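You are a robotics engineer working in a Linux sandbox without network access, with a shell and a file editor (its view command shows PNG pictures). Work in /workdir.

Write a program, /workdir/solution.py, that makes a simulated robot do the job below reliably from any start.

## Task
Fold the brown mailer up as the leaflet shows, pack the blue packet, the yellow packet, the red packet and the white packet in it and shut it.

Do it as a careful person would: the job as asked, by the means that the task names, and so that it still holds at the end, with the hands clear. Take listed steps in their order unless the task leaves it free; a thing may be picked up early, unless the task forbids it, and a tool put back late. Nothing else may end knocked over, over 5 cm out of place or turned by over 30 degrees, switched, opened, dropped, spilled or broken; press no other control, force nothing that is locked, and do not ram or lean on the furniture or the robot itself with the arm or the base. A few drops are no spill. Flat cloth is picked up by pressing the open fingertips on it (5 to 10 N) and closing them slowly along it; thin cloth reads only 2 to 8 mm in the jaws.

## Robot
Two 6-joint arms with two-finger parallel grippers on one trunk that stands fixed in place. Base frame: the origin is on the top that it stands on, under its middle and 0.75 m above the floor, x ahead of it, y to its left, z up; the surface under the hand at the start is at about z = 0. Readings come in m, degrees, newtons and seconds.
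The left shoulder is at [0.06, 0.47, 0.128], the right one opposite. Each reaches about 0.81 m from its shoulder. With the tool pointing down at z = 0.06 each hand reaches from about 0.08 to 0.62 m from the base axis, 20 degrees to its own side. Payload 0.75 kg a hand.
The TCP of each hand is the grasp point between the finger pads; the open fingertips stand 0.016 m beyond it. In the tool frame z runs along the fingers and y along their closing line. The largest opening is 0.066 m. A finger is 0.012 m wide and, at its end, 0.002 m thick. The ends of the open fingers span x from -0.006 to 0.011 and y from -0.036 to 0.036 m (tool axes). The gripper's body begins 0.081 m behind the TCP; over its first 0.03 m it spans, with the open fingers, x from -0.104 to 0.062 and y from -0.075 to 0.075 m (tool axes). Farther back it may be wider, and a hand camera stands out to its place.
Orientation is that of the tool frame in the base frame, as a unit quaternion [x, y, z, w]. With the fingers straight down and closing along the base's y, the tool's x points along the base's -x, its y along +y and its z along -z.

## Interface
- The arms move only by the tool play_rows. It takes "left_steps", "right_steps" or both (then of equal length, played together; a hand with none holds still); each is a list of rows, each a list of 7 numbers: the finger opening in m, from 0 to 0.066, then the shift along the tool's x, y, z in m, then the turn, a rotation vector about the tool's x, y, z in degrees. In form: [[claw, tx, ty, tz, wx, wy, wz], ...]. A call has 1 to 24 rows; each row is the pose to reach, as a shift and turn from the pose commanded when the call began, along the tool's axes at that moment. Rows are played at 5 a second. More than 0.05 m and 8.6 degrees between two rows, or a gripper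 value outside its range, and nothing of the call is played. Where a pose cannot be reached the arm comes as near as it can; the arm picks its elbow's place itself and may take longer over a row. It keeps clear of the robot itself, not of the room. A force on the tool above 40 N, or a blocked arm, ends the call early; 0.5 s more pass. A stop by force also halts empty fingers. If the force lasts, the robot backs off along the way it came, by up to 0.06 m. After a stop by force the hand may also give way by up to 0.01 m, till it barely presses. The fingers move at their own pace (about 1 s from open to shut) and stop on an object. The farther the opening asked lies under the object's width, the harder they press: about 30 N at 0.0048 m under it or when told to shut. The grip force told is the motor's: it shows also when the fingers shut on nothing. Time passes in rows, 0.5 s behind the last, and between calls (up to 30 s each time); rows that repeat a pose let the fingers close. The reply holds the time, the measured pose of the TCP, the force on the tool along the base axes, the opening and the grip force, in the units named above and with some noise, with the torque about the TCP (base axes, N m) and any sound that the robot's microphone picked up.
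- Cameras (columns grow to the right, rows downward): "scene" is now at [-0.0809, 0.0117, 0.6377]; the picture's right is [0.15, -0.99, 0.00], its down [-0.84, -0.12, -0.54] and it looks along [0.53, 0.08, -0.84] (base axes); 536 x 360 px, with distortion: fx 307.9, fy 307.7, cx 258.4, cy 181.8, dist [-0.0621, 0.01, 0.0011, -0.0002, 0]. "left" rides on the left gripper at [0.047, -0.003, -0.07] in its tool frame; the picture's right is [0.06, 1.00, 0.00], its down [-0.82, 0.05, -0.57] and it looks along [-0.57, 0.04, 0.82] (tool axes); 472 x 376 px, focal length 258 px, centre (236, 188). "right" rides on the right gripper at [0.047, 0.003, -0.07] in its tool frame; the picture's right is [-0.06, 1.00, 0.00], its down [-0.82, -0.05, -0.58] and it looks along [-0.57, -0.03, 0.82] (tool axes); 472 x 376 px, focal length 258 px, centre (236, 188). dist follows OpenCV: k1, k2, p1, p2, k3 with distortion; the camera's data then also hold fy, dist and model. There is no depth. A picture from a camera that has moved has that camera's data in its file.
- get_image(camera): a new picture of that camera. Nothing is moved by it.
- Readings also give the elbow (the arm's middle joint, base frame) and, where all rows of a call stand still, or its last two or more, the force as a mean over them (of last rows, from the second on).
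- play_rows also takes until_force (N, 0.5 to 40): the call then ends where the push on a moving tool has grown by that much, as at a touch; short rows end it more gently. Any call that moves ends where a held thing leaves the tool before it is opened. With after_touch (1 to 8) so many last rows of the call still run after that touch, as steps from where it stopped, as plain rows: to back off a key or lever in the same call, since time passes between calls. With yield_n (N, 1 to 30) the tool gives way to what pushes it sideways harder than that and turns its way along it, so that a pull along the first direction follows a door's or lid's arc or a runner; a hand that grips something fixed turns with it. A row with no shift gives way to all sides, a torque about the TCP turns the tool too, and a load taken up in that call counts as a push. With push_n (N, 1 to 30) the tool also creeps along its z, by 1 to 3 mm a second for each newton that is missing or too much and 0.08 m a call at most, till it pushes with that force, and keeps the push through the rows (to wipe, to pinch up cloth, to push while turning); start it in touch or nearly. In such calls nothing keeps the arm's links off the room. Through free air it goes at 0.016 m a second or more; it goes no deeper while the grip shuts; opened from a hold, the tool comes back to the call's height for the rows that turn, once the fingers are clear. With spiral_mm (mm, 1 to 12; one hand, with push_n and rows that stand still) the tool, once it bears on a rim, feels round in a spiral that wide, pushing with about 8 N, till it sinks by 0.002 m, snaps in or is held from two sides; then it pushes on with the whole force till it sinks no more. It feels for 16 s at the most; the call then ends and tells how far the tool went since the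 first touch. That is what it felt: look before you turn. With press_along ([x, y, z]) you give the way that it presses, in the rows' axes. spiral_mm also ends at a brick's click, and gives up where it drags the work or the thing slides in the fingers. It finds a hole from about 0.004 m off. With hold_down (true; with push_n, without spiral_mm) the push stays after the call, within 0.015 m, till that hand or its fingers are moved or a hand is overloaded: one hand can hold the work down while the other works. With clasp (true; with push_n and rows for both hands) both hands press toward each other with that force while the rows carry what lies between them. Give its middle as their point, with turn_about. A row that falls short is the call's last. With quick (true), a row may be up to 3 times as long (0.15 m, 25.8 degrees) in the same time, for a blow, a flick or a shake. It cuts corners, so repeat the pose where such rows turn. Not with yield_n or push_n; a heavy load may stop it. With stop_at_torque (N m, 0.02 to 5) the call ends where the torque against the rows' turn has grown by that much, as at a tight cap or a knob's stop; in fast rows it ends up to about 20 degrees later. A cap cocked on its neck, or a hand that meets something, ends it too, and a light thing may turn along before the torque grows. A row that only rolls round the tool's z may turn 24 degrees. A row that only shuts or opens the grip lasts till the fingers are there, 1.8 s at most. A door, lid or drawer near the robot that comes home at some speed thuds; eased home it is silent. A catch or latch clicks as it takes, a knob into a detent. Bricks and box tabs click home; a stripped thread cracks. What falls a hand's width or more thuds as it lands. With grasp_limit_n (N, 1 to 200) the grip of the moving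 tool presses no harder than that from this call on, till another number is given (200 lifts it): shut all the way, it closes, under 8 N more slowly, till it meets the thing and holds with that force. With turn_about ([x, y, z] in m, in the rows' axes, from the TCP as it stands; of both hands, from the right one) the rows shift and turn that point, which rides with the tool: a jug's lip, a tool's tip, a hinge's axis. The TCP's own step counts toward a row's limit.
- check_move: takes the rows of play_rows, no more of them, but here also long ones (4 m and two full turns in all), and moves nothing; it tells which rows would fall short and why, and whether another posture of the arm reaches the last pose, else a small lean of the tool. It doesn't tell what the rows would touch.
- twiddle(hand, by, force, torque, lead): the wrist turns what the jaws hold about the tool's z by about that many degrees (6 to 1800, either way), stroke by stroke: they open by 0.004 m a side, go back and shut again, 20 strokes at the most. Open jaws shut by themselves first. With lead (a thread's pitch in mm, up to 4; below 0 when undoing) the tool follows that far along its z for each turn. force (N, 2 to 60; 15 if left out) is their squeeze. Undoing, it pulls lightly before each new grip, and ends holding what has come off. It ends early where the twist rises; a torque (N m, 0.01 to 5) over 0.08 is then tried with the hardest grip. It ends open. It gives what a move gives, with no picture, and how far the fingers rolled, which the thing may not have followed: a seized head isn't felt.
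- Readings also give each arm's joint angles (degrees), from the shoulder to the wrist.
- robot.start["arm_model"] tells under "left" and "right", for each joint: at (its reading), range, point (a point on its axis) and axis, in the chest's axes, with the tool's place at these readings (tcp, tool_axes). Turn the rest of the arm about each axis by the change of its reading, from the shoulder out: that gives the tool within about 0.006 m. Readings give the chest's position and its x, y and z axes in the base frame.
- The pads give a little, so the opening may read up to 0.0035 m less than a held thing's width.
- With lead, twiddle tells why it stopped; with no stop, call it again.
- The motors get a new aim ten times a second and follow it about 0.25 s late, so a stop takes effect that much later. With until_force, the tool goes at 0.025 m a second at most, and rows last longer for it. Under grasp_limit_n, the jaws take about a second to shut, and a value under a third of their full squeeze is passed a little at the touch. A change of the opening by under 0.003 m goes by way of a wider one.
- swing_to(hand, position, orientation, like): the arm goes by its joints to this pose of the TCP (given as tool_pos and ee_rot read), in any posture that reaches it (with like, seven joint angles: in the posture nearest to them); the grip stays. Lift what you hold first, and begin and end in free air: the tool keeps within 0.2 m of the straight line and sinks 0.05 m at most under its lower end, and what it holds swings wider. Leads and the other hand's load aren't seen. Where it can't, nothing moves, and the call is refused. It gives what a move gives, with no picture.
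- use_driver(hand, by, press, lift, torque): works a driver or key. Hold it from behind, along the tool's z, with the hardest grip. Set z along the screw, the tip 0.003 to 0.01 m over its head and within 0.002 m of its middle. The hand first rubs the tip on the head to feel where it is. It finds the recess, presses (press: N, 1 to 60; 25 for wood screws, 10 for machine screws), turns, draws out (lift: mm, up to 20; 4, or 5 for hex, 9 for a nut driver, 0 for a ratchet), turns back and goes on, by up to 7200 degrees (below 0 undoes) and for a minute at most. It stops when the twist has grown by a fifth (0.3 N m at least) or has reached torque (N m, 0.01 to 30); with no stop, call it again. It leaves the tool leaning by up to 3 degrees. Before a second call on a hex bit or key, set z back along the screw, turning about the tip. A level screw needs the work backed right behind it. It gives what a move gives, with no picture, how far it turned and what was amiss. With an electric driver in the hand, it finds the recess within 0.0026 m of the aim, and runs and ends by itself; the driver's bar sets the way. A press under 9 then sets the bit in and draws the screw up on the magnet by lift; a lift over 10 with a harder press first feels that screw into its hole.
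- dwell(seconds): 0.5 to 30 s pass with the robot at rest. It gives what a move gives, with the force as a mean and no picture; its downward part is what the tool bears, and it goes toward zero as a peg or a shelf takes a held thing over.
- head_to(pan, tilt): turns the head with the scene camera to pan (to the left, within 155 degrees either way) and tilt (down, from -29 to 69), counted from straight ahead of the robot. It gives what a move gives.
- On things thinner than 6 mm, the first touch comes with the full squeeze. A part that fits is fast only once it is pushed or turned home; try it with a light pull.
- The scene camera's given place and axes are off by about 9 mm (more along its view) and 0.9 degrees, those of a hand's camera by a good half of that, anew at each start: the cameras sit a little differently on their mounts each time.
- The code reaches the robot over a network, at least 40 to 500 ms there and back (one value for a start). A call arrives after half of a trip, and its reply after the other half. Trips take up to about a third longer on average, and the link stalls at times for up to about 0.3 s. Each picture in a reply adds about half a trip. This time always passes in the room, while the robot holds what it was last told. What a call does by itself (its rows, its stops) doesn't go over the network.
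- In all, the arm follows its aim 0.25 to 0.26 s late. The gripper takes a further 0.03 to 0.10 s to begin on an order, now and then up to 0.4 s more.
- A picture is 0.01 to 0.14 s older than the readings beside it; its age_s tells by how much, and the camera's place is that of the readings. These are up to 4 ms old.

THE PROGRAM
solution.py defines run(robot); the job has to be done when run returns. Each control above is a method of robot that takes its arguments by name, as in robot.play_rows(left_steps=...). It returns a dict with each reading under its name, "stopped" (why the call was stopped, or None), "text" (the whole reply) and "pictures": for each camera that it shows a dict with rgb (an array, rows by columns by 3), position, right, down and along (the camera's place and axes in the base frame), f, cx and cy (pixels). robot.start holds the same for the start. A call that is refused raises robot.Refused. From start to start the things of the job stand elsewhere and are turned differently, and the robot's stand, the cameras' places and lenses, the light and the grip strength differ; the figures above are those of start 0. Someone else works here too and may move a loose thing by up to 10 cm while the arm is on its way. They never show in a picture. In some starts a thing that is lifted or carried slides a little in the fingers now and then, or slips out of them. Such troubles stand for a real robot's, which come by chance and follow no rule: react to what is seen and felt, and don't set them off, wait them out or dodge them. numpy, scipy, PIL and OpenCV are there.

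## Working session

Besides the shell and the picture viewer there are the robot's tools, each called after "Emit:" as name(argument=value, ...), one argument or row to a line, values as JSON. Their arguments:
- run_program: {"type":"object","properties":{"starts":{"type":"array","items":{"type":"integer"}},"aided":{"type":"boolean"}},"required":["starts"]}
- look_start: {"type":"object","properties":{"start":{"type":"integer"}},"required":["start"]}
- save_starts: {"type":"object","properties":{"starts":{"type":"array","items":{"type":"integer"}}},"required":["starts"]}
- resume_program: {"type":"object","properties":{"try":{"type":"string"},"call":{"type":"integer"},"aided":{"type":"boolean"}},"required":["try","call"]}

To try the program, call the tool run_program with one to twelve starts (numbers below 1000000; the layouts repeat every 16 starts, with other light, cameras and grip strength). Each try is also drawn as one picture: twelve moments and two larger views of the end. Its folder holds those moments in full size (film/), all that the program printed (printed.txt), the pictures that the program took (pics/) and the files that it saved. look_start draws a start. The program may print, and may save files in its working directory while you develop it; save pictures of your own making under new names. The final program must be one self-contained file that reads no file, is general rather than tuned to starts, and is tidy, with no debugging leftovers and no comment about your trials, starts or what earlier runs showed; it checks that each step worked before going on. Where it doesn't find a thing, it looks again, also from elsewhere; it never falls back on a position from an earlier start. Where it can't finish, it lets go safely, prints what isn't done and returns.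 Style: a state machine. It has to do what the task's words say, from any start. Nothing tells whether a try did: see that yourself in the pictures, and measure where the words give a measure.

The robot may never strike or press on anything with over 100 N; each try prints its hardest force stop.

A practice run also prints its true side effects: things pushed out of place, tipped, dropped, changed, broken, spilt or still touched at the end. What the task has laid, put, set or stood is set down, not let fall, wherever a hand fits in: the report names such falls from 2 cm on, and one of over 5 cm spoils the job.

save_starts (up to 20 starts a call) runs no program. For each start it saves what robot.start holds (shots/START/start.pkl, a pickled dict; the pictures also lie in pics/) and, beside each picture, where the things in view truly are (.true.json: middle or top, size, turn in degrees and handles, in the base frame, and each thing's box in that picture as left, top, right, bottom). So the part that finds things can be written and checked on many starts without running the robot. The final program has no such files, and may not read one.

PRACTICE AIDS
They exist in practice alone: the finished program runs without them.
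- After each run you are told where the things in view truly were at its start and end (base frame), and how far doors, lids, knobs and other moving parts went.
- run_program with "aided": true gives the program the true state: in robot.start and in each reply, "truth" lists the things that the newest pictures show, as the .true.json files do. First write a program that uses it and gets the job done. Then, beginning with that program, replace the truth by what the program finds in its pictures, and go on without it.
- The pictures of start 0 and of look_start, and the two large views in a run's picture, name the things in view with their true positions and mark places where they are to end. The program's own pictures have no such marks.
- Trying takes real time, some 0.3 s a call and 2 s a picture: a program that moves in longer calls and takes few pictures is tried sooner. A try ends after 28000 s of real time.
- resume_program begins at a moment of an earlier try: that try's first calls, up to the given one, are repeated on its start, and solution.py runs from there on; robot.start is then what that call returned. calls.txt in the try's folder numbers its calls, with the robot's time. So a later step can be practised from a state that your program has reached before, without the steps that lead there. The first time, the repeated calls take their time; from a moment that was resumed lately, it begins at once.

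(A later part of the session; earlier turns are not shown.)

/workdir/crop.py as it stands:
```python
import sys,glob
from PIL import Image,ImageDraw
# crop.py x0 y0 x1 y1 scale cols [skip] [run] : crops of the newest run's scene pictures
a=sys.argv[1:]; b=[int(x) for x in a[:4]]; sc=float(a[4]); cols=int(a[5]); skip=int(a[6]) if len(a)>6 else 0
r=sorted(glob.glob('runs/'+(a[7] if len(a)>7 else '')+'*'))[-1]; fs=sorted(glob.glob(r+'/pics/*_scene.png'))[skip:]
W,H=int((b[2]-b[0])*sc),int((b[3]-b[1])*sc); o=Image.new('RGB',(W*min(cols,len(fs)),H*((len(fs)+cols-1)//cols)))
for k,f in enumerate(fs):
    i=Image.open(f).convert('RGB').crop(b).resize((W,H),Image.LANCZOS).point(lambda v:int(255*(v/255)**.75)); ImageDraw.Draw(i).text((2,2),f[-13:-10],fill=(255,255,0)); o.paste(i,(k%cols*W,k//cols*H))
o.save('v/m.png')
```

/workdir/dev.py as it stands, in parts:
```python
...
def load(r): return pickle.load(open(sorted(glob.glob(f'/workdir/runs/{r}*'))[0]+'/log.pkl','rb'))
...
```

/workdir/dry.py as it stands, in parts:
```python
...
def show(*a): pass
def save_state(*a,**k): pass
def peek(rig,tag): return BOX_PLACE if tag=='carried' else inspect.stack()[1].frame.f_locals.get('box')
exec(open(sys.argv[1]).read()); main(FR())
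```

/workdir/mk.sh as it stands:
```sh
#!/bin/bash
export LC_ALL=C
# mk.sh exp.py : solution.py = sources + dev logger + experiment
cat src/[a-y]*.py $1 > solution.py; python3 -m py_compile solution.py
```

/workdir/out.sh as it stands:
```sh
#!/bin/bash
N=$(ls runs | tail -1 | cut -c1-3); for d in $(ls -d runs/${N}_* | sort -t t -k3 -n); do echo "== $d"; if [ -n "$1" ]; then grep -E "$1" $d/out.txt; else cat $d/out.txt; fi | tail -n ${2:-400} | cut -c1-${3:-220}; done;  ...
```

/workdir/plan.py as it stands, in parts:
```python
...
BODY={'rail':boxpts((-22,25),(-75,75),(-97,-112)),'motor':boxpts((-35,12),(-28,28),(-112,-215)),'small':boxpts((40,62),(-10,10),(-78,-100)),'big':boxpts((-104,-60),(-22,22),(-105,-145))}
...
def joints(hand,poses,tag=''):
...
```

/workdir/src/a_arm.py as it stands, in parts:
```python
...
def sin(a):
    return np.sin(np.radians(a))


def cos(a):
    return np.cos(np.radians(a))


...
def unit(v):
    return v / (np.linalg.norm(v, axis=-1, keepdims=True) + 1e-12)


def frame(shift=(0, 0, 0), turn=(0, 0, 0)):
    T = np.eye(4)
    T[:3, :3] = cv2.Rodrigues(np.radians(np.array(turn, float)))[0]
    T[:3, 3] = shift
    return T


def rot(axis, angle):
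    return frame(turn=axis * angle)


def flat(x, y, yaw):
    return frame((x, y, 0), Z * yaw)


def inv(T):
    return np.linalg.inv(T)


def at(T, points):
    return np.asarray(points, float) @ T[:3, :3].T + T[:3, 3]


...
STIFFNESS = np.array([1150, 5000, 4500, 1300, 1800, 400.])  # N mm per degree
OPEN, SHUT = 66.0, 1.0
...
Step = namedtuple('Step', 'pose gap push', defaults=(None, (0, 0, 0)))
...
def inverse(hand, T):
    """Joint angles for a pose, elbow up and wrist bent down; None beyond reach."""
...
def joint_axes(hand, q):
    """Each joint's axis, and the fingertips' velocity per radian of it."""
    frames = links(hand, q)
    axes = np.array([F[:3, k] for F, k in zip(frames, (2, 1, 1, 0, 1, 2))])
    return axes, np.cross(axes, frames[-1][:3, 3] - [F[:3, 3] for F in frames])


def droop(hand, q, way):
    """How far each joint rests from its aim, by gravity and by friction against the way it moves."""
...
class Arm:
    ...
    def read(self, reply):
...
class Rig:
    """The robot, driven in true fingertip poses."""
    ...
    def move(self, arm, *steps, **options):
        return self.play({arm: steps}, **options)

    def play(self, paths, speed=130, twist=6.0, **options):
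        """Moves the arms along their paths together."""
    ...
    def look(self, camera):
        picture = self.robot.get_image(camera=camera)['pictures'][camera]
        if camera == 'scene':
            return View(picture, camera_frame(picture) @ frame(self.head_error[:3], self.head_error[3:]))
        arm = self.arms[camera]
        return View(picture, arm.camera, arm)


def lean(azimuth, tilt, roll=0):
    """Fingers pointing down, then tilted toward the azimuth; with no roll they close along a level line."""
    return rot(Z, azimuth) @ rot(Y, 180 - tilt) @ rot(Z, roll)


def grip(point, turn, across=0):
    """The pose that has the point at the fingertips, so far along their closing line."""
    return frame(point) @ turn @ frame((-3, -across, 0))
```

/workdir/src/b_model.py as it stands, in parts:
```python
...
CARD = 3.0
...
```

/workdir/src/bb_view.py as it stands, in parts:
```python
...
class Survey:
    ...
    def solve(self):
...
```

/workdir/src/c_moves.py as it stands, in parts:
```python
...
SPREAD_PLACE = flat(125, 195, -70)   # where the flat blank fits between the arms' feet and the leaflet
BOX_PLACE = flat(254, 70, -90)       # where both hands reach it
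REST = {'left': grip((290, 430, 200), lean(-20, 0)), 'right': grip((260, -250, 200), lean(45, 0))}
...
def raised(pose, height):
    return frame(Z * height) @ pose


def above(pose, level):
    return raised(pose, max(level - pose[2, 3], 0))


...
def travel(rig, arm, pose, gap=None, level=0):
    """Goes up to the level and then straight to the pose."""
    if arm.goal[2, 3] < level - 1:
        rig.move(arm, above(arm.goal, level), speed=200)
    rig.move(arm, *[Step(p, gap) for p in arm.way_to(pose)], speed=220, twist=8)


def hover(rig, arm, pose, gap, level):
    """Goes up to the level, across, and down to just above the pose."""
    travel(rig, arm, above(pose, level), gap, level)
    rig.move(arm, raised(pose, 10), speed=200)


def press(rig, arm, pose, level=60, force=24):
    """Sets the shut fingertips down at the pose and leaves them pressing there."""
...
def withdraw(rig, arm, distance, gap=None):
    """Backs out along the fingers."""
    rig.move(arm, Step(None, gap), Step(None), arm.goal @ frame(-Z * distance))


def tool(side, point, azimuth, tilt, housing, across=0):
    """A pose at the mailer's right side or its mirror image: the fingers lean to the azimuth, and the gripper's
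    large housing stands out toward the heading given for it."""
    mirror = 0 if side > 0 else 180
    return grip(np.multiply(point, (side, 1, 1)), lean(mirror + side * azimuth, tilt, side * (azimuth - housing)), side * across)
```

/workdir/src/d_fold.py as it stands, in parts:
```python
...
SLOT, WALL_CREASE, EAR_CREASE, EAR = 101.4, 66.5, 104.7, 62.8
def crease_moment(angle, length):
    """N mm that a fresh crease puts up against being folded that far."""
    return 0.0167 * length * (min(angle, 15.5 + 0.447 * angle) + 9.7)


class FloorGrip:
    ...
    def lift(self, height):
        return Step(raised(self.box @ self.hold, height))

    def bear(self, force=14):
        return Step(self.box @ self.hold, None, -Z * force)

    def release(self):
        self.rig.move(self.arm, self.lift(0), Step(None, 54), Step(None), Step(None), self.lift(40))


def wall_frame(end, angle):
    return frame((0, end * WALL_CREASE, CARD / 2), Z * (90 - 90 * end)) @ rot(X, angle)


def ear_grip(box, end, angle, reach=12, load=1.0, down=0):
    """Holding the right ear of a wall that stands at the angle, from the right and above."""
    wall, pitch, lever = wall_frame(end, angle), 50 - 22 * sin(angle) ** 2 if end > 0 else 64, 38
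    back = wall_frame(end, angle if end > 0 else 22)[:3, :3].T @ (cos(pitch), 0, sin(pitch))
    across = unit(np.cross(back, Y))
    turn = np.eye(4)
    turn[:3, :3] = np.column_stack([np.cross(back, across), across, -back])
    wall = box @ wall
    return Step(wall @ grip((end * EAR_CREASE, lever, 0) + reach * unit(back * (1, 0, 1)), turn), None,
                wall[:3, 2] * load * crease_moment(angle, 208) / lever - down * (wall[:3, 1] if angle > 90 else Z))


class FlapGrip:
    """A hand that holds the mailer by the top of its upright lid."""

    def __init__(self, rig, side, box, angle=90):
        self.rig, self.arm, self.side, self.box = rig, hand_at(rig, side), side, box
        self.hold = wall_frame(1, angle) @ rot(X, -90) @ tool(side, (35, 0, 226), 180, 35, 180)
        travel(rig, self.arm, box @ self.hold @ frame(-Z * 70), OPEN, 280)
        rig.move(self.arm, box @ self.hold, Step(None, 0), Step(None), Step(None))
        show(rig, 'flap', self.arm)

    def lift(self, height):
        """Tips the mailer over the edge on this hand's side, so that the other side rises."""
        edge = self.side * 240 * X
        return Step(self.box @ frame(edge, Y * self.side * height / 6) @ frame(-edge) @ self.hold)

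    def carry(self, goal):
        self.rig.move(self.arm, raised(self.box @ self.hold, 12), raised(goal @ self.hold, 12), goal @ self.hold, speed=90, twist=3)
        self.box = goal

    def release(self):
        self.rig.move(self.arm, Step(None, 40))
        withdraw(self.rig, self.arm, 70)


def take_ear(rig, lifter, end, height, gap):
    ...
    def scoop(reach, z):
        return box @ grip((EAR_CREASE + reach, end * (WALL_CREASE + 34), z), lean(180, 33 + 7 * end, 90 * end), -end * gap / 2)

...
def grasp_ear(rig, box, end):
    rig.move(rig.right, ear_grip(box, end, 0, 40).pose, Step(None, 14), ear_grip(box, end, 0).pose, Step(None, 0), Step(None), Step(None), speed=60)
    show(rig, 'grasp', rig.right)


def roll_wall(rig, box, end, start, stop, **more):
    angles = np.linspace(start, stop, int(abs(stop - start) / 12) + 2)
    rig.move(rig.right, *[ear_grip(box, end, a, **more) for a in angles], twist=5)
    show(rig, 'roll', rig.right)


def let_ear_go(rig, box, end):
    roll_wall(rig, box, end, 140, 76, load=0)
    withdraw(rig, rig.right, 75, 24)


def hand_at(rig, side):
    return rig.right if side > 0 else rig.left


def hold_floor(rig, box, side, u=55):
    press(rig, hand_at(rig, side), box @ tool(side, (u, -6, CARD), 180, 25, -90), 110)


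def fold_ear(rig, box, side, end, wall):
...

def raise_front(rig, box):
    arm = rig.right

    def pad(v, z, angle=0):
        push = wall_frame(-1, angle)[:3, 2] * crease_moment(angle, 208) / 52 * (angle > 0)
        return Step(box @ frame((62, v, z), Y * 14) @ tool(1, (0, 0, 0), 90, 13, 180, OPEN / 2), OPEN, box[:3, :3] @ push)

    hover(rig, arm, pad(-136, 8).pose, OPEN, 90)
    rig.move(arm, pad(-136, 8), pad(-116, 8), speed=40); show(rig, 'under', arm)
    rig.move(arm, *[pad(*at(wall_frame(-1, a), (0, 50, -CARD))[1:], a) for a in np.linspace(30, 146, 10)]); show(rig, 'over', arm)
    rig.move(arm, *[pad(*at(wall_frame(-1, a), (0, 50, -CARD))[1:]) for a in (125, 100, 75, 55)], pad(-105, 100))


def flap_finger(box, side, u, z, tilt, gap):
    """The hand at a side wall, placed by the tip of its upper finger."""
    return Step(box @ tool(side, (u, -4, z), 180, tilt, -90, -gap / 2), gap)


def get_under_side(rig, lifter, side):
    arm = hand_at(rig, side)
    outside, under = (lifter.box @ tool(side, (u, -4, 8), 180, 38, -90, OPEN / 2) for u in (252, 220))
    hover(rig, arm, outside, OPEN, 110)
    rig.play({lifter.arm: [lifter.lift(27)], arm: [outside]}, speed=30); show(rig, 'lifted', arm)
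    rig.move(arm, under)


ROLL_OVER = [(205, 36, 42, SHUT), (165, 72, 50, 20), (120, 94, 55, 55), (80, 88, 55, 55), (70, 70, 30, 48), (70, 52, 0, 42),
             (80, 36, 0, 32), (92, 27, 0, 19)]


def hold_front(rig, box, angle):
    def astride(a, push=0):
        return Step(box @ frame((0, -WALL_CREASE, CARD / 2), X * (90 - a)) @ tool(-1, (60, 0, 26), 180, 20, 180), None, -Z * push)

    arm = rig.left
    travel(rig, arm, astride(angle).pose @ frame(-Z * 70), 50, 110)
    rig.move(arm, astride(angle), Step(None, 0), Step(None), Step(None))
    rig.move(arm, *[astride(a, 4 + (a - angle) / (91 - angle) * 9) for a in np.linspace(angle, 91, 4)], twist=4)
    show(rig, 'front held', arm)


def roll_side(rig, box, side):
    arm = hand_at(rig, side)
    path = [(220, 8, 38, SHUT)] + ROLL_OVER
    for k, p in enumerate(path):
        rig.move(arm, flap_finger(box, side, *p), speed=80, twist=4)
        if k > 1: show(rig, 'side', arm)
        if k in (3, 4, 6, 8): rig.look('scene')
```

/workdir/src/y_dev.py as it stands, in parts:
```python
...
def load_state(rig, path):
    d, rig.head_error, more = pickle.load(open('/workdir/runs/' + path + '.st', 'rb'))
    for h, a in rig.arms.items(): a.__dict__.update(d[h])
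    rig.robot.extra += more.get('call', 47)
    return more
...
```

```bash
cd /workdir && cat src/bb_view.py
```

```text
# ---------------------------------------------------------------- pictures

def sample(image, pixels):
    p = np.float32(pixels).reshape(len(pixels), -1, 2)
    if not len(p):
        return np.zeros(pixels.shape[:-1] + image.shape[2:])
    values = cv2.remap(np.float32(image), p[..., 0], p[..., 1], cv2.INTER_LINEAR)
    return values.reshape(pixels.shape[:-1] + image.shape[2:])


class View:
    """A picture, the frame of its camera, and which of its pixels show card and which the mat."""

    def __init__(self, picture, camera, arm=None):
        self.picture, self.camera, self.arm = picture, camera, arm
        self.q = arm.q.copy() if arm else None
        self.rgb = np.float32(picture['rgb'])
        r, g, b = cv2.GaussianBlur(self.rgb, (0, 0), 1.0).transpose(2, 0, 1)
        self.card = np.float32((r > g) & (g > 1.1 * b) & (r > 50) & (r < 1.6 * g) & (b > 0.35 * r) & (r > 1.3 * b))
        self.mat = np.float32((g > 1.3 * r + 3) & (g > 0.85 * b))

    def project(self, points, camera=None):
        p = self.picture
        local = at(inv(self.camera if camera is None else camera), points)
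        x, y = (np.clip(local[..., k] / np.maximum(local[..., 2], 1), -3, 3) for k in (0, 1))
        if 'dist' in p:
            k1, k2, p1, p2, k3 = p['dist']
            r = x * x + y * y
            x, y = x * k + 2 * p1 * x * y + p2 * (r + 2 * x * x), y * k + p1 * (r + 2 * y * y) + 2 * p2 * x * y
        return np.stack([x * p['f'] + p['cx'] - .5, y * p.get('fy', p['f']) + p['cy'] - .5], -1)

    def inside(self, pixels, margin=2):
        return np.all((pixels >= margin) & (pixels <= np.array(self.rgb.shape[1::-1]) - 1 - margin), axis=-1)

    def normals(self, points, tangents, outward):
        """Pixels of points on edges, and the edges' outward normals in the picture."""
        pixels = self.project(points)
        n = unit((self.project(points + .1 * tangents) - pixels)[:, ::-1] * [1, -1])
        return pixels, n * np.sign(np.sum((self.project(points + .1 * outward) - pixels) * n, 1))[:, None]


# Points of a model, the pixels at which their edges were found, and those edges' normals.
Match = namedtuple('Match', 'points pixels normals')


def misfit(view, match, camera):
    return np.sum((view.project(match.points, camera) - match.pixels) * match.normals, 1)


def along_edges(corners, spacing=5.0, inset=2.5):
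    """Points along a chain of corners, and the chain's direction at each."""
    points, tangents = [], []
    corners = np.array(corners, float)
    for a, b in zip(corners, corners[1:]):
        length = np.linalg.norm(b - a)
        if length > 3 * inset:
            for t in np.linspace(inset, length - inset, max(2, int(length / spacing))):
                points.append(a + unit(b - a) * t)
                tangents.append(unit(b - a))
    return np.array(points), np.array(tangents)


# ---------------------------------------------------------------- the flat blank
# Its frame: origin under the middle of the floor, x to the right wall, y to the lid.

RIGHT_OUTLINE = (
    [(0, -118.3), (7.8, -121.5), (11, -129.3), (104, -129.3)],
    [(106, -127.7), (143, -125.7), (167.5, -113.5), (167.5, -73)],
    [(173, -64.2), (239, -61.3), (239, -48), (242, -46), (242, -24.5), (239, -22.5), (239, 22.5),
     (242, 24.5), (242, 46), (239, 48), (239, 61.3), (173, 64.2)],
    [(167.5, 73), (167.5, 114), (143, 126.3), (110, 128.5)],
    [(104, 135.7), (114, 140), (124, 147), (132, 156), (140, 167), (152, 188), (152, 235), (98.5, 252)],
    [(93, 261), (93, 298), (87.7, 310.7), (75, 316), (0, 316)])


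def blank_edges():
    chains = [[(x, y, 0) for x, y in c] for c in RIGHT_OUTLINE] + [[(-x, y, 0) for x, y in c[::-1]] for c in RIGHT_OUTLINE]
    points, tangents = (np.vstack(part) for part in zip(*map(along_edges, chains)))
    return points, tangents, np.cross(tangents, Z)


EDGE_POINTS, EDGE_TANGENTS, EDGE_OUTWARD = blank_edges()


def outline_score(view, places, band, camera=None, shifts=np.zeros((1, 2))):
    """For each place or pixel shift: how much of the outline has card within it and mat without."""
    card = cv2.GaussianBlur(view.card - view.mat, (0, 0), 2)
    inner, outer = (sample(card, view.project(np.array([at(P, (EDGE_POINTS + side * band * EDGE_OUTWARD)[::2]) for P in places]), camera)
                           + shifts[:, None]) for side in (-1, 1))
    return np.mean(np.maximum(inner, 0) * np.maximum(-outer, 0) + np.minimum(inner, 0) - np.maximum(outer, 0), 1)


def find_blank(view):
    """Rough frame of the flat blank in a scene picture, or None."""
    cell, half = 8.0, 44
    xs, ys = np.arange(-400, 860, cell), np.arange(-600, 1000, cell)
    ground = np.stack(np.meshgrid(xs, ys, [CARD], indexing='ij'), -1)[:, :, 0]
    plan = sample(view.card - view.mat, view.project(ground))
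    right = np.vstack(RIGHT_OUTLINE)
    polygon = np.vstack([right, right[::-1] * [-1, 1]])
    best = (0, None)
    for yaw in range(0, 360, 3):
        shape = np.zeros((2 * half + 1,) * 2, np.float32)
        cv2.fillPoly(shape, [np.int32((polygon @ rot(Z, yaw)[:2, :2].T / cell + half)[:, ::-1] * 16)], 1, shift=4)
        scores = cv2.matchTemplate(plan, 2 * shape - cv2.dilate(shape, np.ones((7, 7))), cv2.TM_CCORR) / shape.sum()
        i, j = np.unravel_index(scores.argmax(), scores.shape)
        if scores[i, j] > best[0]:
            best = scores[i, j], flat(xs[i + half], ys[j + half], yaw)
    return best[1] if best[0] > 0.6 else None


def match_outline(view, place, search=0):
    """Finds the flat blank's outline in a picture, up to search pixels from where it is expected."""
    local = View(view.picture, inv(place) @ view.camera)
    if search:
        shifts = np.array(list(itertools.product(np.arange(-search, search + 1, 4.0), repeat=2)))
        rolled = [local.camera @ rot(Z, roll) for roll in (-6, -3, 0, 3, 6)]
        scores = np.array([outline_score(local, [np.eye(4)], 7, camera, shifts) for camera in rolled])
        k, j = np.unravel_index(scores.argmax(), scores.shape)
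        seen = EDGE_POINTS[local.inside(local.project(EDGE_POINTS, rolled[k]) + shifts[j])]
        wanted = local.project(seen, rolled[k]) + shifts[j]
        fit = least_squares(lambda a: np.r_[(local.project(seen, rolled[k] @ frame(a[:3], a[3:])) - wanted).ravel(), a[:3]], np.zeros(6))
        local.camera = rolled[k] @ frame(fit.x[:3], fit.x[3:])
    red = cv2.GaussianBlur(view.rgb[..., 0], (0, 0), 0.7)
    for reach in (20, 12, 6, 4, 3):
        facing = np.sum((local.camera[:3, 3] - EDGE_POINTS) * EDGE_OUTWARD, 1) > 0
        points = EDGE_POINTS + np.outer(np.where(facing, CARD / 2, CARD), Z)
        pixels, normals = local.normals(points, EDGE_TANGENTS, EDGE_OUTWARD)
        n = normals[:, None]
        line = pixels[:, None] + np.arange(-reach, reach + .1, .25)[:, None] * n
        drop = (sample(red, line - n) - sample(red, line + n)) * view.inside(line)
        drop *= (sample(view.card, line - 4 * n) > .5) * (sample(view.mat, line + 5 * n) > .5)
        found = drop.max(1) > 12
        if found.sum() < 40:
            return None
        match = Match(points[found], line[np.arange(len(line)), drop.argmax(1)][found], normals[found])
        fit = least_squares(lambda a: np.r_[misfit(view, match, local.camera @ frame(a[:3], a[3:])), a * reach * .04],
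                            np.zeros(6), loss='cauchy', f_scale=reach / 6)
        local.camera = local.camera @ frame(fit.x[:3], fit.x[3:])
    good = np.abs(misfit(view, match, local.camera)) < 1.5
    return Match(*(part[good] for part in match)) if good.mean() > 0.75 else None


# ---------------------------------------------------------------- calibration

FINGER_OUTLINE = [(13, 41.5, -20), (8.4, 34, 0), (8.4, 33, 0), (-1.8, 33, 0), (-8.5, 34.2, -30)]
ARM_SPREAD = np.r_[1.5, 1, 1, 3, 3, 3, 1.5, 1.5, 1.5, 4, 4, 8, .5, .5, .5]
HEAD_SPREAD = np.r_[5, 5, 15, .8, .8, .8]


def match_fingers(views, mount):
    """Finds the open fingers' ends, which stand still through all pictures of a hand camera."""
    view = View(views[0].picture, mount)
    light = np.mean([np.log(v.rgb.max(2) + np.ptp(v.rgb, axis=2) + 10) for v in views], 0)
    points, tangents = along_edges(FINGER_OUTLINE, 1.2, 1.5)
    points, tangents = (np.vstack([part, part * [1, -1, 1]]) for part in (points, tangents))
    middle = np.outer(np.sign(points[:, 1]), [0, 35, 0]) - 5 * Z
    pixels, normals = view.normals(points, tangents, unit(points - middle))
    shifts = np.array(list(itertools.product(np.arange(-14, 14.1, .7), np.arange(-14, 14.1, .7), np.arange(-15, 15.1, 2.5))))
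    soft = cv2.GaussianBlur(light, (0, 0), 1.5)
    tried = view.project(points - shifts[:, None] @ mount[:3, :3].T)
    rise = np.clip(sample(soft, tried + 3 * normals) - sample(soft, tried - 3 * normals), -.6, .6)
    n = normals[:, None]
    line = tried[rise.sum(1).argmax()][:, None] + np.arange(-5, 5.1, .25)[:, None] * n
    sharp = cv2.GaussianBlur(np.exp(light), (0, 0), 0.8)
    rise = sample(sharp, line + n) - sample(sharp, line - n)
    return Match(points, line[np.arange(len(line)), rise.argmax(1)], normals)


class Survey:
    """Fits the arms' joint offsets, the cameras' mounts and the blank's places to all pictures of it."""

    def __init__(self, rig):
        self.rig, self.places, self.sightings, self.fingers = rig, [], [], {}

    @property
    def place(self):
        return flat(*self.places[-1])

    def new_place(self, place):
        self.places.append(np.array([*place[:2, 3], heading(place[:3, 0])]))

    def add(self, view, search=0):
        match = match_outline(view, self.place, search)
        if match:
            self.sightings.append((view, len(self.places) - 1, match))
        return match is not None

    def count(self, arm):
        return sum(view.arm is arm for view, _, _ in self.sightings)

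    def solve(self):
        rig = self.rig

        def split(a):
            return dict(zip(HANDS, (a[:15], a[15:30]))), a[30:36], a[36:].reshape(-1, 3)

        def errors(a):
            arms, head, places = split(a)
            mounts = {h: rig.arms[h].mount @ frame(v[9:12], v[12:]) for h, v in arms.items()}
            parts = [misfit(view, match, mounts[h]) for h, (view, match) in self.fingers.items()]
            for view, k, match in self.sightings:
                if view.arm:
                    h = view.arm.hand
                    camera = frame(arms[h][6:9]) @ forward(h, view.q + arms[h][:6]) @ mounts[h]
                else:
                    camera = camera_frame(view.picture) @ frame(head[:3], head[3:])
                parts.append(misfit(view, match, inv(flat(*places[k])) @ camera))
            e = np.concatenate(parts)
            return np.r_[e / (1 + e * e / 4) ** .25 / 3, arms['left'] / ARM_SPREAD, arms['right'] / ARM_SPREAD, head / HEAD_SPREAD]

        start = np.concatenate([np.r_[arm.offsets, arm.shift, arm.mount_error] for arm in rig.arms.values()] + [rig.head_error] + self.places)
        fit = least_squares(errors, start, method='lm', max_nfev=15 * len(start))
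        arms, rig.head_error, places = split(fit.x)
        self.places = list(places)
        for h, values in arms.items():
            rig.arms[h].calibrate(values)
        return 3 * np.median(np.abs(fit.fun))
```

View /workdir/start0/pics/000_scene.png

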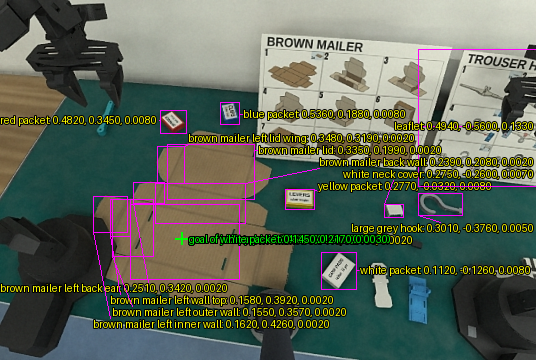

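```bash
cd /workdir && ls runs/*/*.st; for r in 031 033 034; do echo == $r; cut -c1-170 runs/${r}_start0/out.txt | tail -9; done; cat dev.py; python3 - <<'E'
exec(open('/workdir/dev.py').read())
L=load('040')
for t in L[-1][2]['truth']:
    if 'ear' in t['name'] or t['name']=='brown mailer' or 'wing' in t['name']: print(t)
E
```

```text
runs/018_start13/flap.st
runs/018_start13/free.st
runs/020_start0/ear.st
runs/020_start0/rolled.st
runs/020_start0/spread.st
runs/021_start0/lifted.st
runs/021_start0/opened.st
runs/025_start0/ear.st
runs/025_start0/hold.st
runs/026_start0/ear.st
runs/029_start0/half.st
runs/029_start0/parked.st
runs/030_start0/carried.st
runs/030_start0/free.st
runs/031_start0/walls.st
runs/033_start0/walls.st
runs/035_start0/walls.st
runs/036_start0/walls.st
runs/040_start0/walls.st
== 031
14 grasp r e[ 1.  -0.8  0.3] F[ -1.4 -14.7   8.5] w1.9 M231,84,2/-94/0 bw=67.9 lbe=-1.2 rfe=64.3 row=0.8
15 roll r e[-8.1 -1.5 -6.1] F[ -6.2   2.5 -17.6] w5.2 M231,84,2/-94/0 bw=67.9 fw=36.1 lbe=-1.2 lfe=0.6 rfe=59.4 row=0.8
17 roll r e[-13.2  -3.1   0.9] F[ -6.9 -23.4  25.8] w2.2 M232,85,2/-94/0 bw=67.9 fw=142.5 lbe=-1.2 lfe=-13.5 rfe=-60.7 row=0.8
18 145 M232,85,2/-94/0 bw=67.9 fw=143 lbe=-1.2 lfe=-14.9 rfe=-60.7 row=0.8
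20 roll r e[ 3.8 -4.6 -7.5] F[  4.9  15.2 -11.7] w1.9 M232,85,2/-94/0 bw=67.9 fw=77.3 lbe=-1.2 lfe=-5.8 rfe=27.4 row=0.8
22 walls M232,85,2/-94/0 bw=67.9 fw=73.9 lbe=-1.2 lfe=-5.8 rfe=3.8 row=0.8
STATE walls call 73
TEXT 28 ['right hand out of reach, approached as far as the arm can: row 12 (row 12: joint 6 at its end (1 is at the shoulder); short by 0.012 m and 1.0 degrees)']
EXC Trouble('a pose was out of reach') [('main', 823), ('fold_ear', 708), ('move', 248), ('play', 269)]
== 033
STATE walls call 74
32 ear r e[-0.7  1.  -2.1] F[ -4.6 -13.5  -1.3] w0.0 M247,86,2/-92/0 bw=69.9 fw=0.9 lbe=-1.3 lfe=0.7 rfe=1
34 ear M247,86,2/-92/0 bw=69.9 fw=0.9 lbe=-1.3 lfe=0.7 rfe=1
36 ear r e[ 0.6 -1.4 -0.9] F[ -4.4 -14.4   0.2] w0.0 M252,88,2/-89/0 bw=69.5 fw=0.9 lbe=-1.2 lfe=0.7 rbe=139.8 rlw=0.7
38 ear M252,88,2/-89/0 bw=66.5 fw=0.9 lbe=-1.2 lfe=0.7 rbe=70.2 rlw=0.7
48 ear l e[-0.4  0.3 -0.3] F[-4.8  8.  -1. ] w0.0 M252,88,2/-89/0 bw=66.5 fw=0.9 lbe=-1.2 lfe=0.7 rbe=70.2 rfe=0.9
50 ear M252,88,2/-89/0 bw=66.5 fw=0.9 lbe=-1.2 lfe=0.7 rfe=0.9
TEXT 52 ['left hand out of reach, approached as far as the arm can: row 3 (row 3: joint 6 at its end (1 is at the shoulder); short by 0.009 m and 1.0 degrees)']
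EXC Trouble('a pose was out of reach') [('main', 844), ('fold_ear', 730), ('move', 261), ('play', 282)]
== 034
3 lifted r e[-1.4 -1.1 -0.9] F[-0.2  0.8  5.3] w65.9 M218,69,42/-89/8 fw=1 l=-1.6 llw=0.7 rfe=1.1 tf=-4.5
8 scooped M235,79,7/-92/5 fw=1 l=1 llw=0.7 rfe=4.1 tf=1.5
17 grasp r e[ 0.4 -2.5 -1.1] F[ -2.  -21.2   9.9] w1.9 M235,79,2/-92/0 bw=68.8 l=0.9 lbe=-1.3 rfe=65.6
18 roll r e[-11.7  -2.   -8.6] F[ -7.    2.  -14.7] w5.9 M235,79,2/-92/0 bw=68.8 fw=31.8 l=0.9 lbe=-1.3 rfe=62.2
STOP 19 stopped in row 17 (right hand): the force on the tool passed its limit at 40 N (the readings are from after the stop); the commanded pose is now the measured one
EXC Trouble('stopped in row 17 (right hand): the force on the tool passed its limit at 40 N (the readings are from after the stop); the commanded pose is now the measured
import glob,pickle
exec(''.join(open(f).read() for f in sorted(glob.glob('/workdir/src/[a-x]*.py'))))
np.set_printoptions(suppress=True,precision=1,linewidth=200)
def load(r): return pickle.load(open(sorted(glob.glob(f'/workdir/runs/{r}*'))[0]+'/log.pkl','rb'))
def shot(i): return pickle.load(open(f'/workdir/shots/{i}/start.pkl','rb'))
class Fake:
    def __init__(s,start): s.start=start
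{'name': 'brown mailer', 'centre': [0.256, 0.083, 0.002], 'size': [0.216, 0.133, 0.003], 'yaw': -89.0, 'tilt': 0, 'foot_top_z': [0.0, 0.003]}
{'name': 'brown mailer left back ear', 'centre': [0.332, 0.219, 0.029], 'handles': [[0.33, 0.244, 0.026]], 'moves': 'turns', 'axis': [0.36, 0.01, 0.93], 'pivot': [0.332, 0.189, 0.032], 'now': -1.3, 'shut_open': [90.0, 0.0]}
{'name': 'brown mailer right front ear', 'centre': [0.185, -0.048, 0.035], 'handles': [[0.198, -0.068, 0.042]], 'moves': 'turns', 'axis': [-0.68, -0.01, 0.74], 'pivot': [0.17, -0.024, 0.025], 'now': 34.6, 'shut_open': [90.0, 0.0]}
{'name': 'brown mailer left front ear', 'centre': [0.167, 0.216, 0.024], 'handles': [[0.17, 0.24, 0.022]], 'moves': 'turns', 'axis': [0.68, 0.01, -0.74], 'pivot': [0.166, 0.186, 0.025], 'now': 1.1, 'shut_open': [90.0, 0.0]}
{'name': 'brown mailer left lid wing', 'centre': [0.366, 0.206, 0.123], 'handles': [[0.371, 0.228, 0.136]], 'moves': 'turns', 'axis': [0.35, 0.01, 0.94], 'pivot': [0.366, 0.182, 0.119], 'now': 0.6, 'shut_open': [90.0, 0.0]}
```

```bash
cd /workdir && python3 - <<'E'
exec(open('/workdir/plan.py').read())
for box in (flat(232,85,-94),flat(254,70,-90),flat(254,30,-90)):
  for side,h in ((1,'right'),(-1,'left')):
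    o=[]
    for (u,z,az,t,hs,g) in ((220,8,180,38,90,-66),(190,78,180,25,90,-66),(190,78,180,25,-90,0),(108,108,180,25,-90,50),(65,70,180,25,-90,55),(92,27,180,0,-90,19)):
        q=inverse(h,box@tool(side,(u,-4,z),az,t,hs,-g/2)); o.append('%d,%d,%d'%tuple(q[3:]))
    print(h,' | '.join(o))
E
```

```text
right 100,21,-40 | 20,34,47 | 16,36,-125 | 12,42,-117 | 12,37,-116 | 0,67,-105
left -59,45,51 | -31,51,1 | -29,50,171 | -26,49,156 | -28,38,155 | 0,53,125
right 83,28,-35 | 25,38,31 | 22,40,-140 | 17,44,-130 | 17,39,-129 | 0,67,-113
left -65,42,49 | -30,48,-5 | -28,47,165 | -24,46,151 | -26,37,149 | 0,55,122
right 80,31,-40 | 27,40,25 | 24,41,-146 | 19,44,-135 | 20,38,-134 | 0,62,-115
left -72,37,46 | -30,44,-13 | -27,44,157 | -22,44,144 | -24,37,143 | 0,57,118
```

```bash
cd /workdir && python3 - <<'E'
s=open('src/d_fold.py').read()
s=s[:s.index('def flap_finger')]
s+='''def flap_finger(box, side, u, z, tilt, gap):
    """The hand at a side wall, placed by the tip of its upper finger."""
    return Step(box @ tool(side, (u, -4, z), 180, tilt, -90, -gap / 2), gap)


def flap_scoop(box, side, u, z, tilt):
    return box @ tool(side, (u, -4, z), 180, tilt, 90, -OPEN / 2)


def get_under_side(rig, lifter, side):
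    arm = hand_at(rig, side)
    outside, under = (flap_scoop(lifter.box, side, u, 8, 38) for u in (252, 222))
    hover(rig, arm, outside, OPEN, 110)
    rig.play({lifter.arm: [lifter.lift(27)], arm: [outside]}, speed=30); show(rig, 'lifted', arm)
    rig.move(arm, under)


def raise_side(rig, box, side):
    def stylus(angle):
        return flap_scoop(box, side, *(at(rot(Y, -angle), (114, 0, -8)) + (108, 0, 1.5))[::2], 38 - angle / 7)

    arm = hand_at(rig, side)
    rig.move(arm, *[stylus(a) for a in np.linspace(12, 108, 8)]); show(rig, 'raised', arm)
    rig.move(arm, *[stylus(a) for a in (85, 65, 45)], flap_scoop(box, side, 225, 100, 25))


def press_ears(rig, box, side, front, back, ear=70):
    def spot(end, wall):
        return at(wall_frame(1, wall), (EAR_CREASE + 50 * cos(ear), 54, 50 * sin(ear))) * (1, end, 1)

    def both(a, b):
        slope = np.degrees(np.arctan2(b[2] - a[2], b[1] - a[1]))
        middle = (a + b) / 2
        return Step(box @ frame(middle * (side, 1, 1), X * slope) @ tool(side, (0, 0, 0), 180, 0, 0), min(np.linalg.norm(b - a) - 2, OPEN))

    def over(wall):
        return both(spot(1, wall) + at(rot(X, -14), -68 * Y), spot(1, wall))

    arm = hand_at(rig, side)
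    hover(rig, arm, raised(over(back).pose, 5), OPEN, 120)
    for wall in np.linspace(back, 88, 4):
        rig.move(arm, over(wall), speed=40); show(rig, 'ear1', arm)
    for wall in np.linspace(front, 88, 3):
        rig.move(arm, both(spot(-1, wall), spot(1, 88)), speed=40); show(rig, 'ear2', arm)
    rig.move(arm, both(spot(-1, 93), spot(1, 93))._replace(push=-8 * Z), speed=40); show(rig, 'ear3', arm)


ROLL_OVER = [(200, 65, 22, SHUT), (165, 97, 22, 20), (110, 110, 22, 45), (80, 100, 25, 55), (62, 72, 25, 55), (66, 45, 10, 46),
             (78, 32, 0, 33), (92, 27, 0, 19)]


def roll_side(rig, box, side):
    arm = hand_at(rig, side)
    travel(rig, arm, flap_finger(box, side, 225, 110, 22, SHUT).pose, SHUT, 110)
    rig.move(arm, flap_finger(box, side, 215, 65, 22, SHUT))
    for k, p in enumerate(ROLL_OVER):
        rig.move(arm, flap_finger(box, side, *p), speed=80, twist=4)
        if k in (3, 4, 5, 7): rig.look('scene')
        if k > 1: show(rig, 'side', arm)
'''
open('src/d_fold.py','w').write(s)
E
cat > ex/e14.py <<'E'
def leave(rig, box, side):
    a = hand_at(rig, side); withdraw(rig, a, 130); rig.move(a, box @ tool(side, (200, 0, 140), 180, 10, -100))
def main(robot):
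    rig = Rig(robot); L, R = rig.left, rig.right; box = load_state(rig, '031_start0/walls')['box']
    for side in (1, -1):
        hold_floor(rig, box, -side)
        for end in (-1, 1): fold_ear(rig, box, side, end, 68 if end > 0 else 73)
        leave(rig, box, -side); box = peek(rig, 'ears')
    save_state(rig, 'ears', box=box)
    g = FlapGrip(rig, -1, box, 67); get_under_side(rig, g, 1); g.release(); box = peek(rig, 'under')
    hold_floor(rig, box, -1, -20); box = peek(rig, 'held'); raise_side(rig, box, 1); leave(rig, box, -1)
    box = peek(rig, 'raised'); save_state(rig, 'raised', box=box)
E
python3 dry.py ex/e14.py; ./mk.sh ex/e14.py
```

```text
[('fold_ear', 771), ('main', 7)] {'hands': 19}
[('fold_ear', 771), ('main', 7)] {'hands': 19}
[('raise_side', 810), ('main', 11)] {'hands': 11}
[('raise_side', 811), ('main', 11)] {'hands': 12}
```

```bash
cd /workdir && sed -i 's/hold_floor(rig, box, -1, -20)/hold_floor(rig, box, -1)/' ex/e14.py && python3 dry.py ex/e14.py; ./mk.sh ex/e14.py
```

```text
[('fold_ear', 771), ('main', 7)] {'hands': 19}
[('fold_ear', 771), ('main', 7)] {'hands': 19}
```

Emit:
resume_program(
  try="031_start0",
  call=73,
  aided=true,
)

```text
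start 0: the program ran to its end; ended at 153 s after 13 calls; force stops 0; side effects: none; picture: runs/041_start0/film.png
truly, at the start (base frame, m): brown mailer middle [0.141, 0.218, 0.002], turned -96.0 degrees; blue packet middle [0.536, 0.188, 0.008], turned -158.0 degrees; brown mailer inside top [0.145, 0.217, 0.003], turned -96.0 degrees; yellow packet middle [0.277, -0.032, 0.008], turned -87.0 degrees; red packet middle [0.482, 0.345, 0.008], turned 49.0 degrees; white packet middle [0.112, -0.126, 0.008], turned -33.0 degrees; leaflet middle [0.494, -0.56, 0.133], turned -90.0 degrees; large grey hook middle [0.301, -0.376, 0.005], turned -10.0 degrees; brown mailer left back ear middle [0.251, 0.342, 0.002], turned to 0.0 degrees (shut 90.0, open 0.0); brown mailer left lid wing middle [0.348, 0.319, 0.002], turned to 0.0 degrees (shut 90.0, open 0.0); brown mailer left wall top middle [0.158, 0.392, 0.002], turned to 0.0 degrees (shut 90.0, open 0.0); brown mailer left outer wall middle [0.155, 0.357, 0.002], turned to 0.0 degrees (shut 90.0, open 0.0); brown mailer left inner wall middle [0.162, 0.426, 0.002], turned to 0.0 degrees (shut 90.0, open 0.0); white neck cover middle [0.275, -0.26, 0.007], turned -78.0 degrees; brown mailer back wall middle [0.239, 0.208, 0.002], turned to -0.0 degrees (shut 90.0, open 0.0); brown mailer lid middle [0.335, 0.199, 0.002], turned to -0.0 degrees (shut 90.0, open 0.0)
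truly, at the end (base frame, m): brown mailer middle [0.294, 0.011, 0.002], turned -119.0 degrees; blue packet middle [0.536, 0.188, 0.008], turned -158.0 degrees; brown mailer inside top [0.297, 0.009, 0.003], turned -119.0 degrees; yellow packet middle [0.385, -0.276, 0.008], turned -88.0 degrees; red packet middle [0.482, 0.345, 0.008], turned 49.0 degrees; white packet middle [0.196, -0.307, 0.016], turned 180.0 degrees; brown mailer left front ear middle [0.274, 0.175, 0.007], turned to 0.7 degrees (shut 90.0, open 0.0); brown mailer front wall middle [0.208, 0.058, 0.006], turned to 9.1 degrees (shut 90.0, open 0.0); brown mailer left outer wall middle [0.361, 0.133, 0.002], turned to 0.5 degrees (shut 90.0, open 0.0); brown mailer right front ear middle [0.15, -0.057, 0.024], turned to 37.9 degrees (shut 90.0, open 0.0); brown mailer right wall top middle [0.209, -0.143, 0.002], turned to 0.2 degrees (shut 90.0, open 0.0); brown mailer right inner wall middle [0.193, -0.173, 0.002], turned to 0.0 degrees (shut 90.0, open 0.0); brown mailer left wall top middle [0.378, 0.164, 0.002], turned to 0.1 degrees (shut 90.0, open 0.0); brown mailer right outer wall middle [0.226, -0.112, 0.002], turned to 0.1 degrees (shut 90.0, open 0.0); brown mailer left inner wall middle [0.394, 0.194, 0.003], turned to 0.0 degrees (shut 90.0, open 0.0); brown mailer right back ear middle [0.298, -0.146, 0.029], turned to -0.4 degrees (shut 90.0, open 0.0)
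truly, parts that move: brown mailer left back ear turns from 90 (shut) to 0 (open) degrees: 0 at the start, 0 to 0 on the way, 0 at the end; brown mailer left lid wing turns from 90 (shut) to 0 (open) degrees: 0 at the start, 0 to 0 on the way, 0 at the end; brown mailer left wall top turns from 90 (shut) to 0 (open) degrees: 0 at the start, 0 to 0.1 on the way, 0.1 at the end; brown mailer left outer wall turns from 90 (shut) to 0 (open) degrees: 0 at the start, 0 to 0.5 on the way, 0.5 at the end; brown mailer left inner wall turns from 90 (shut) to 0 (open) degrees: 0 at the start, 0 to 0 on the way, 0 at the end; brown mailer back wall turns from 90 (shut) to 0 (open) degrees: -0 at the start, -0 to 65 on the way, 65 at the end; brown mailer lid turns from 90 (shut) to 0 (open) degrees: -0 at the start, -0.2 to -0 on the way, -0.2 at the end; brown mailer front wall turns from 90 (shut) to 0 (open) degrees: 9.1 at the start, 9.1 to 9.1 on the way, 9.1 at the end
```

```bash
cd /workdir && ./out.sh; python3 crop.py 170 50 480 310 1.1 3 1
```

```text
== runs/041_start0
EXC Trouble('the fingertips found nothing to bear on') [('main', 938), ('hold_floor', 759), ('press', 626), ('feel_down', 607)]
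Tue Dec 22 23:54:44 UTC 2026
```

View /workdir/v/m.png

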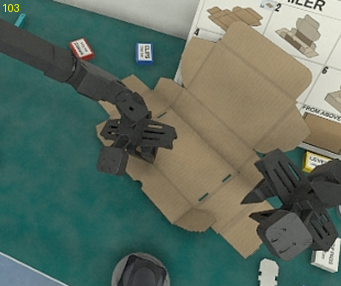

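```bash
cd /workdir
python3 - <<'E'
exec(open('/workdir/plan.py').read())
def eg(box,end,angle,skews,ears,reach=12):
    sk=np.interp(angle,(0,90,145),skews); e=np.interp(angle,(0,45,90,145),ears)
    back=np.array([cos(e)*cos(sk)*end,sin(sk),sin(e)*cos(sk)])
    across=unit(np.cross(back,Y)); turn=np.eye(4); turn[:3,:3]=np.column_stack([np.cross(back,across),across,-back])
    return box@wall_frame(end,angle)@grip((end*EAR_CREASE,38,0)+reach*unit(back*(1,0,1)),turn)
def worst(hand,P):
    m=0
    for a,b in zip(P,P[1:]):
        q=inverse(hand,a); w=np.sign(inverse(hand,b)-q); ax,J=joint_axes(hand,q); J=np.c_[J,ax]
        m=max(m,np.linalg.norm(np.linalg.solve(J,(droop(hand,q,0*w)-droop(hand,q,w))*STIFFNESS)[:3]))
    return round(m)
A=np.linspace(0,145,16)
P=joints('right',[ear_grip(SPREAD_PLACE,1,a) for a in A],'back'); print(worst('right',P))
for box in ((254,70,-90),(250,190,-90),(245,190,-75),(235,190,-60)):
  for sk in ((0,28,24),(20,28,28)):
    P=joints('right',[eg(flat(*box),-1,a,sk,(55,35,0,-38)) for a in A],f'{box} {sk}'); print('   felt',worst('right',P))
E
```

```text
back q 59..65 33..45 68..93 42..89 35..45 -153..16 jump 6 low small 24 pole 122 leaflet 29
35
(254, 70, -90) (0, 28, 24) q 58..74 10..15 126..139 48..140 12..44 -179..178 jump 358 low small 19 pole 93 leaflet 116
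   felt 22
(254, 70, -90) (20, 28, 28) q 58..87 8..12 124..138 -90..138 1..39 -179..179 jump 359 low small 23 pole 60 leaflet 108
   felt 58
(250, 190, -90) (0, 28, 24) q 68..79 25..27 98..115 18..142 13..33 -171..-17 jump 15 low small 19 pole 38 leaflet 120
   felt 24
(250, 190, -90) (20, 28, 28) q 66..88 24..28 99..114 -51..140 8..27 -164..-11 jump 17 low small 23 pole 2 leaflet 112
   felt 24
(245, 190, -75) (0, 28, 24) q 58..70 27..31 94..108 41..103 29..48 -166..-28 jump 8 low small 19 pole 81 leaflet 83
   felt 24
(245, 190, -75) (20, 28, 28) q 59..80 23..32 90..108 -29..102 9..41 -157..-23 jump 19 low small 23 pole 42 leaflet 78
   felt 25
(235, 190, -60) (0, 28, 24) q 52..63 30..38 80..94 43..81 43..65 -175..-32 jump 6 low small 19 pole 137 leaflet 50
   felt 28
(235, 190, -60) (20, 28, 28) q 53..70 23..40 75..109 50..80 14..58 -179..-28 jump 6 low small 23 pole 100 leaflet 46
   felt 29
```

```bash
cd /workdir && python3 - <<'E'
s=open('src/d_fold.py').read()
a=s.index('def ear_grip'); b=s.index('class FlapGrip')
s=s[:a]+'''def ear_grip(box, end, angle, reach=12, load=1.0, down=0):
    """Holding the right ear of a wall that stands at the angle, from the right and above."""
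    skew, bend = (np.interp(angle, (0, 45, 90, 145), values) for values in ((8 - 8 * end, 26, 28, 24), (52, 31, 0, -37)))
    back, lever = np.array([end * cos(bend) * cos(skew), sin(skew), sin(bend) * cos(skew)]), 38
    across = unit(np.cross(back, Y))
    turn = np.eye(4)
    turn[:3, :3] = np.column_stack([np.cross(back, across), across, -back])
    wall = box @ wall_frame(end, angle)
    return Step(wall @ grip((end * EAR_CREASE, lever, 0) + reach * unit(back * (1, 0, 1)), turn), None,
                wall[:3, 2] * load * crease_moment(angle, 208) / lever - down * (wall[:3, 1] if angle > 90 else Z))


'''+s[b:]
s=s.replace("lean(180, 33 + 7 * end, 90 * end)","lean(170 + 10 * end, 38, 100 * end - 10)")
s=s.replace('''    def carry(self, goal):''','''    def bear(self, force):
        return Step(self.box @ self.hold, None, -Z * force)

    def carry(self, goal):''')
a=s.index('def raise_front'); b=s.index('def flap_finger'); s=s[:a]+s[b:]
open('src/d_fold.py','w').write(s)
exec(open('/workdir/plan.py').read())
def worst(hand,P):
    m=0
    for a,b in zip(P,P[1:]):
        q=inverse(hand,a); w=np.sign(inverse(hand,b)-q); ax,J=joint_axes(hand,q); J=np.c_[J,ax]
        m=max(m,np.linalg.norm(np.linalg.solve(J,(droop(hand,q,0*w)-droop(hand,q,w))*STIFFNESS)[:3]))
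    return round(m)
A=np.linspace(0,145,16)
for box in ((245,170,-75),(240,140,-72),(235,120,-68),(245,100,-78)):
    b=flat(*box); sc=[b@grip((EAR_CREASE+r,-100,8),lean(160,38,-110),33) for r in (73,49)]
    P=joints('right',sc+[ear_grip(b,-1,a) for a in A],f'{box}'); print('   felt',worst('right',P))
E
```

```text
(245, 170, -75) q 58..76 14..28 99..118 26..104 4..41 -176..-34 jump 21 low small 23 pole 58 leaflet 82
   felt 23
(240, 140, -72) q 54..73 11..25 104..124 49..100 6..46 -179..178 jump 357 low small 23 pole 87 leaflet 80
   felt 22
(235, 120, -68) q 50..70 8..25 105..127 59..94 10..51 -179..177 jump 357 low small 23 pole 118 leaflet 73
   felt 22
(245, 100, -78) q 54..76 5..19 116..133 47..173 2..44 -179..179 jump 357 low small 23 pole 94 leaflet 90
   felt 28
```

```bash
cd /workdir && cat >> plan.py <<'E'
def worst(hand,P):
    m=0
    for a,b in zip(P,P[1:]):
        q=inverse(hand,a); w=np.sign(inverse(hand,b)-q); ax,J=joint_axes(hand,q); J=np.c_[J,ax]
        m=max(m,np.linalg.norm(np.linalg.solve(J,(droop(hand,q,0*w)-droop(hand,q,w))*STIFFNESS)[:3]))
    return round(m)
E
python3 - <<'E'
exec(open('/workdir/plan.py').read())
def eg(end,angle,skews,ears,reach=12):
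    sk=np.interp(angle,(0,45,90,145),skews); e=np.interp(angle,(0,45,90,145),ears)
    back=np.array([cos(e)*cos(sk)*end,sin(sk),sin(e)*cos(sk)])
    across=unit(np.cross(back,Y)); turn=np.eye(4); turn[:3,:3]=np.column_stack([np.cross(back,across),across,-back])
    return wall_frame(end,angle)@grip((end*EAR_CREASE,38,0)+reach*unit(back*(1,0,1)),turn)
B=np.vstack([v[::7] for v in BODY.values()]); res=[]
for s0,s1,s2,e0,e1 in itertools.product((0,15,28),(28,40),(28,40),(52,60),(31,45)):
    P0=[eg(-1,a,(s0,s1,s2,26),(e0,e1,0,-37)) for a in np.linspace(0,145,9)]
    P0=[frame((r,0,0))@P0[0] for r in (40,)]+P0
    for y,yaw in itertools.product((70,120,170,210),(-95,-88,-81,-74)):
        P=[flat(250,y,yaw)@p for p in P0]; Q=[inverse('right',p) for p in P]
        if any(q is None for q in Q): continue
        Q=np.array(Q); pole=min(np.hypot(*at(p,B)[:,:2].T).min() for p in P)
        res.append((round(min(Q[:,4].min()-8,172-np.abs(Q[:,5]).max(),(pole-50)/2,(135-np.abs(Q[:,3]).max())/2)),y,yaw,s0,s1,s2,e0,e1,round(Q[:,4].min()),round(np.abs(Q[:,5]).max()),round(pole)))
for r in sorted(res)[::-1][:10]: print(r)
E
```

```text
(19, 210, -74, 0, 40, 40, 60, 45, 32, 151, 87)
(19, 210, -74, 0, 28, 40, 60, 45, 34, 151, 87)
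(18, 210, -74, 0, 40, 28, 60, 45, 32, 151, 87)
(18, 210, -74, 0, 28, 28, 60, 45, 34, 151, 87)
(16, 120, -81, 0, 28, 40, 60, 45, 24, 152, 84)
(14, 170, -74, 0, 40, 40, 60, 45, 29, 158, 91)
(14, 170, -74, 0, 40, 28, 60, 45, 29, 158, 91)
(14, 170, -74, 0, 28, 40, 60, 45, 32, 158, 91)
(14, 170, -74, 0, 28, 28, 60, 45, 32, 158, 91)
(13, 210, -74, 0, 28, 40, 60, 31, 32, 159, 87)
```

```bash
cd /workdir && python3 - <<'E'
s=open('src/d_fold.py').read()
s=s.replace("((8 - 8 * end, 26, 28, 24), (52, 31, 0, -37))","((0, 27, 33 - 5 * end, 25), (55 - 5 * end, 38 - 7 * end, 0, -37))")
s=s.replace("lean(170 + 10 * end, 38, 100 * end - 10)","lean(180, 35 + 5 * end, 90 * end)")
open('src/d_fold.py','w').write(s)
s=open('src/c_moves.py').read()
s=s.replace("BOX_PLACE = ","FRONT_PLACE = flat(250, 120, -81)    # where the right wrist can follow the front wall\nBOX_PLACE = ")
open('src/c_moves.py','w').write(s)
E
cat > ex/e15.py <<'E'
def main(robot):
    rig = Rig(robot); L, R = rig.left, rig.right; box = load_state(rig, '030_start0/free')['box']; rig.robot.extra = 4 + CALL
    g = FlapGrip(rig, -1, box, 73); g.carry(FRONT_PLACE); box = g.box = peek(rig, 'carried') @ np.eye(4); g.hold = inv(box) @ L.goal
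    take_ear(rig, g, -1, 32, OPEN); rig.move(L, g.bear(4), speed=40); peek(rig, 'lowered'); grasp_ear(rig, box, -1); g.release(); box = peek(rig, 'grasped')
    press(rig, L, box @ tool(-1, (20, 22, CARD), 180, 25, -90), 110); box = peek(rig, 'held')
    rig.move(R, Step(None, 5)); roll_wall(rig, box, -1, 0, 60); roll_wall(rig, box, -1, 60, 146); peek(rig, '145'); let_ear_go(rig, box, -1)
    box = peek(rig, 'walls'); save_state(rig, 'walls', box=box)
E
grep STATE runs/030_start0/out.txt; grep -n "" runs/030_start0/calls.txt | sed -n '36,50p' | cut -c1-60; sed -i "s/return BOX_PLACE if tag=='carried'/return inspect.stack()[1].frame.f_locals['g'].box if tag=='carried'/" dry.py; echo "CALL=0" >> ex/e15.py; python3 dry.py ex/e15.py
```

```text
STATE free call 19
STATE carried call 23
36:36 74.7 s play_rows
37:37 78.1 s play_rows
38:38 80.1 s play_rows
39:39 80.2 s get_image
40:40 84.8 s play_rows
41:41 87.0 s play_rows
42:42 90.2 s play_rows
43:43 90.2 s get_image
44:44 94.8 s play_rows
45:45 97.7 s play_rows
46:46 102.3 s play_rows
47:47 102.4 s get_image
48:48 107.2 s play_rows
49:49 108.6 s play_rows
```

```bash
cd /workdir && sed -i 's/^CALL=0/CALL=43/' ex/e15.py && ./mk.sh ex/e15.py
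```

```text
(no output)
```

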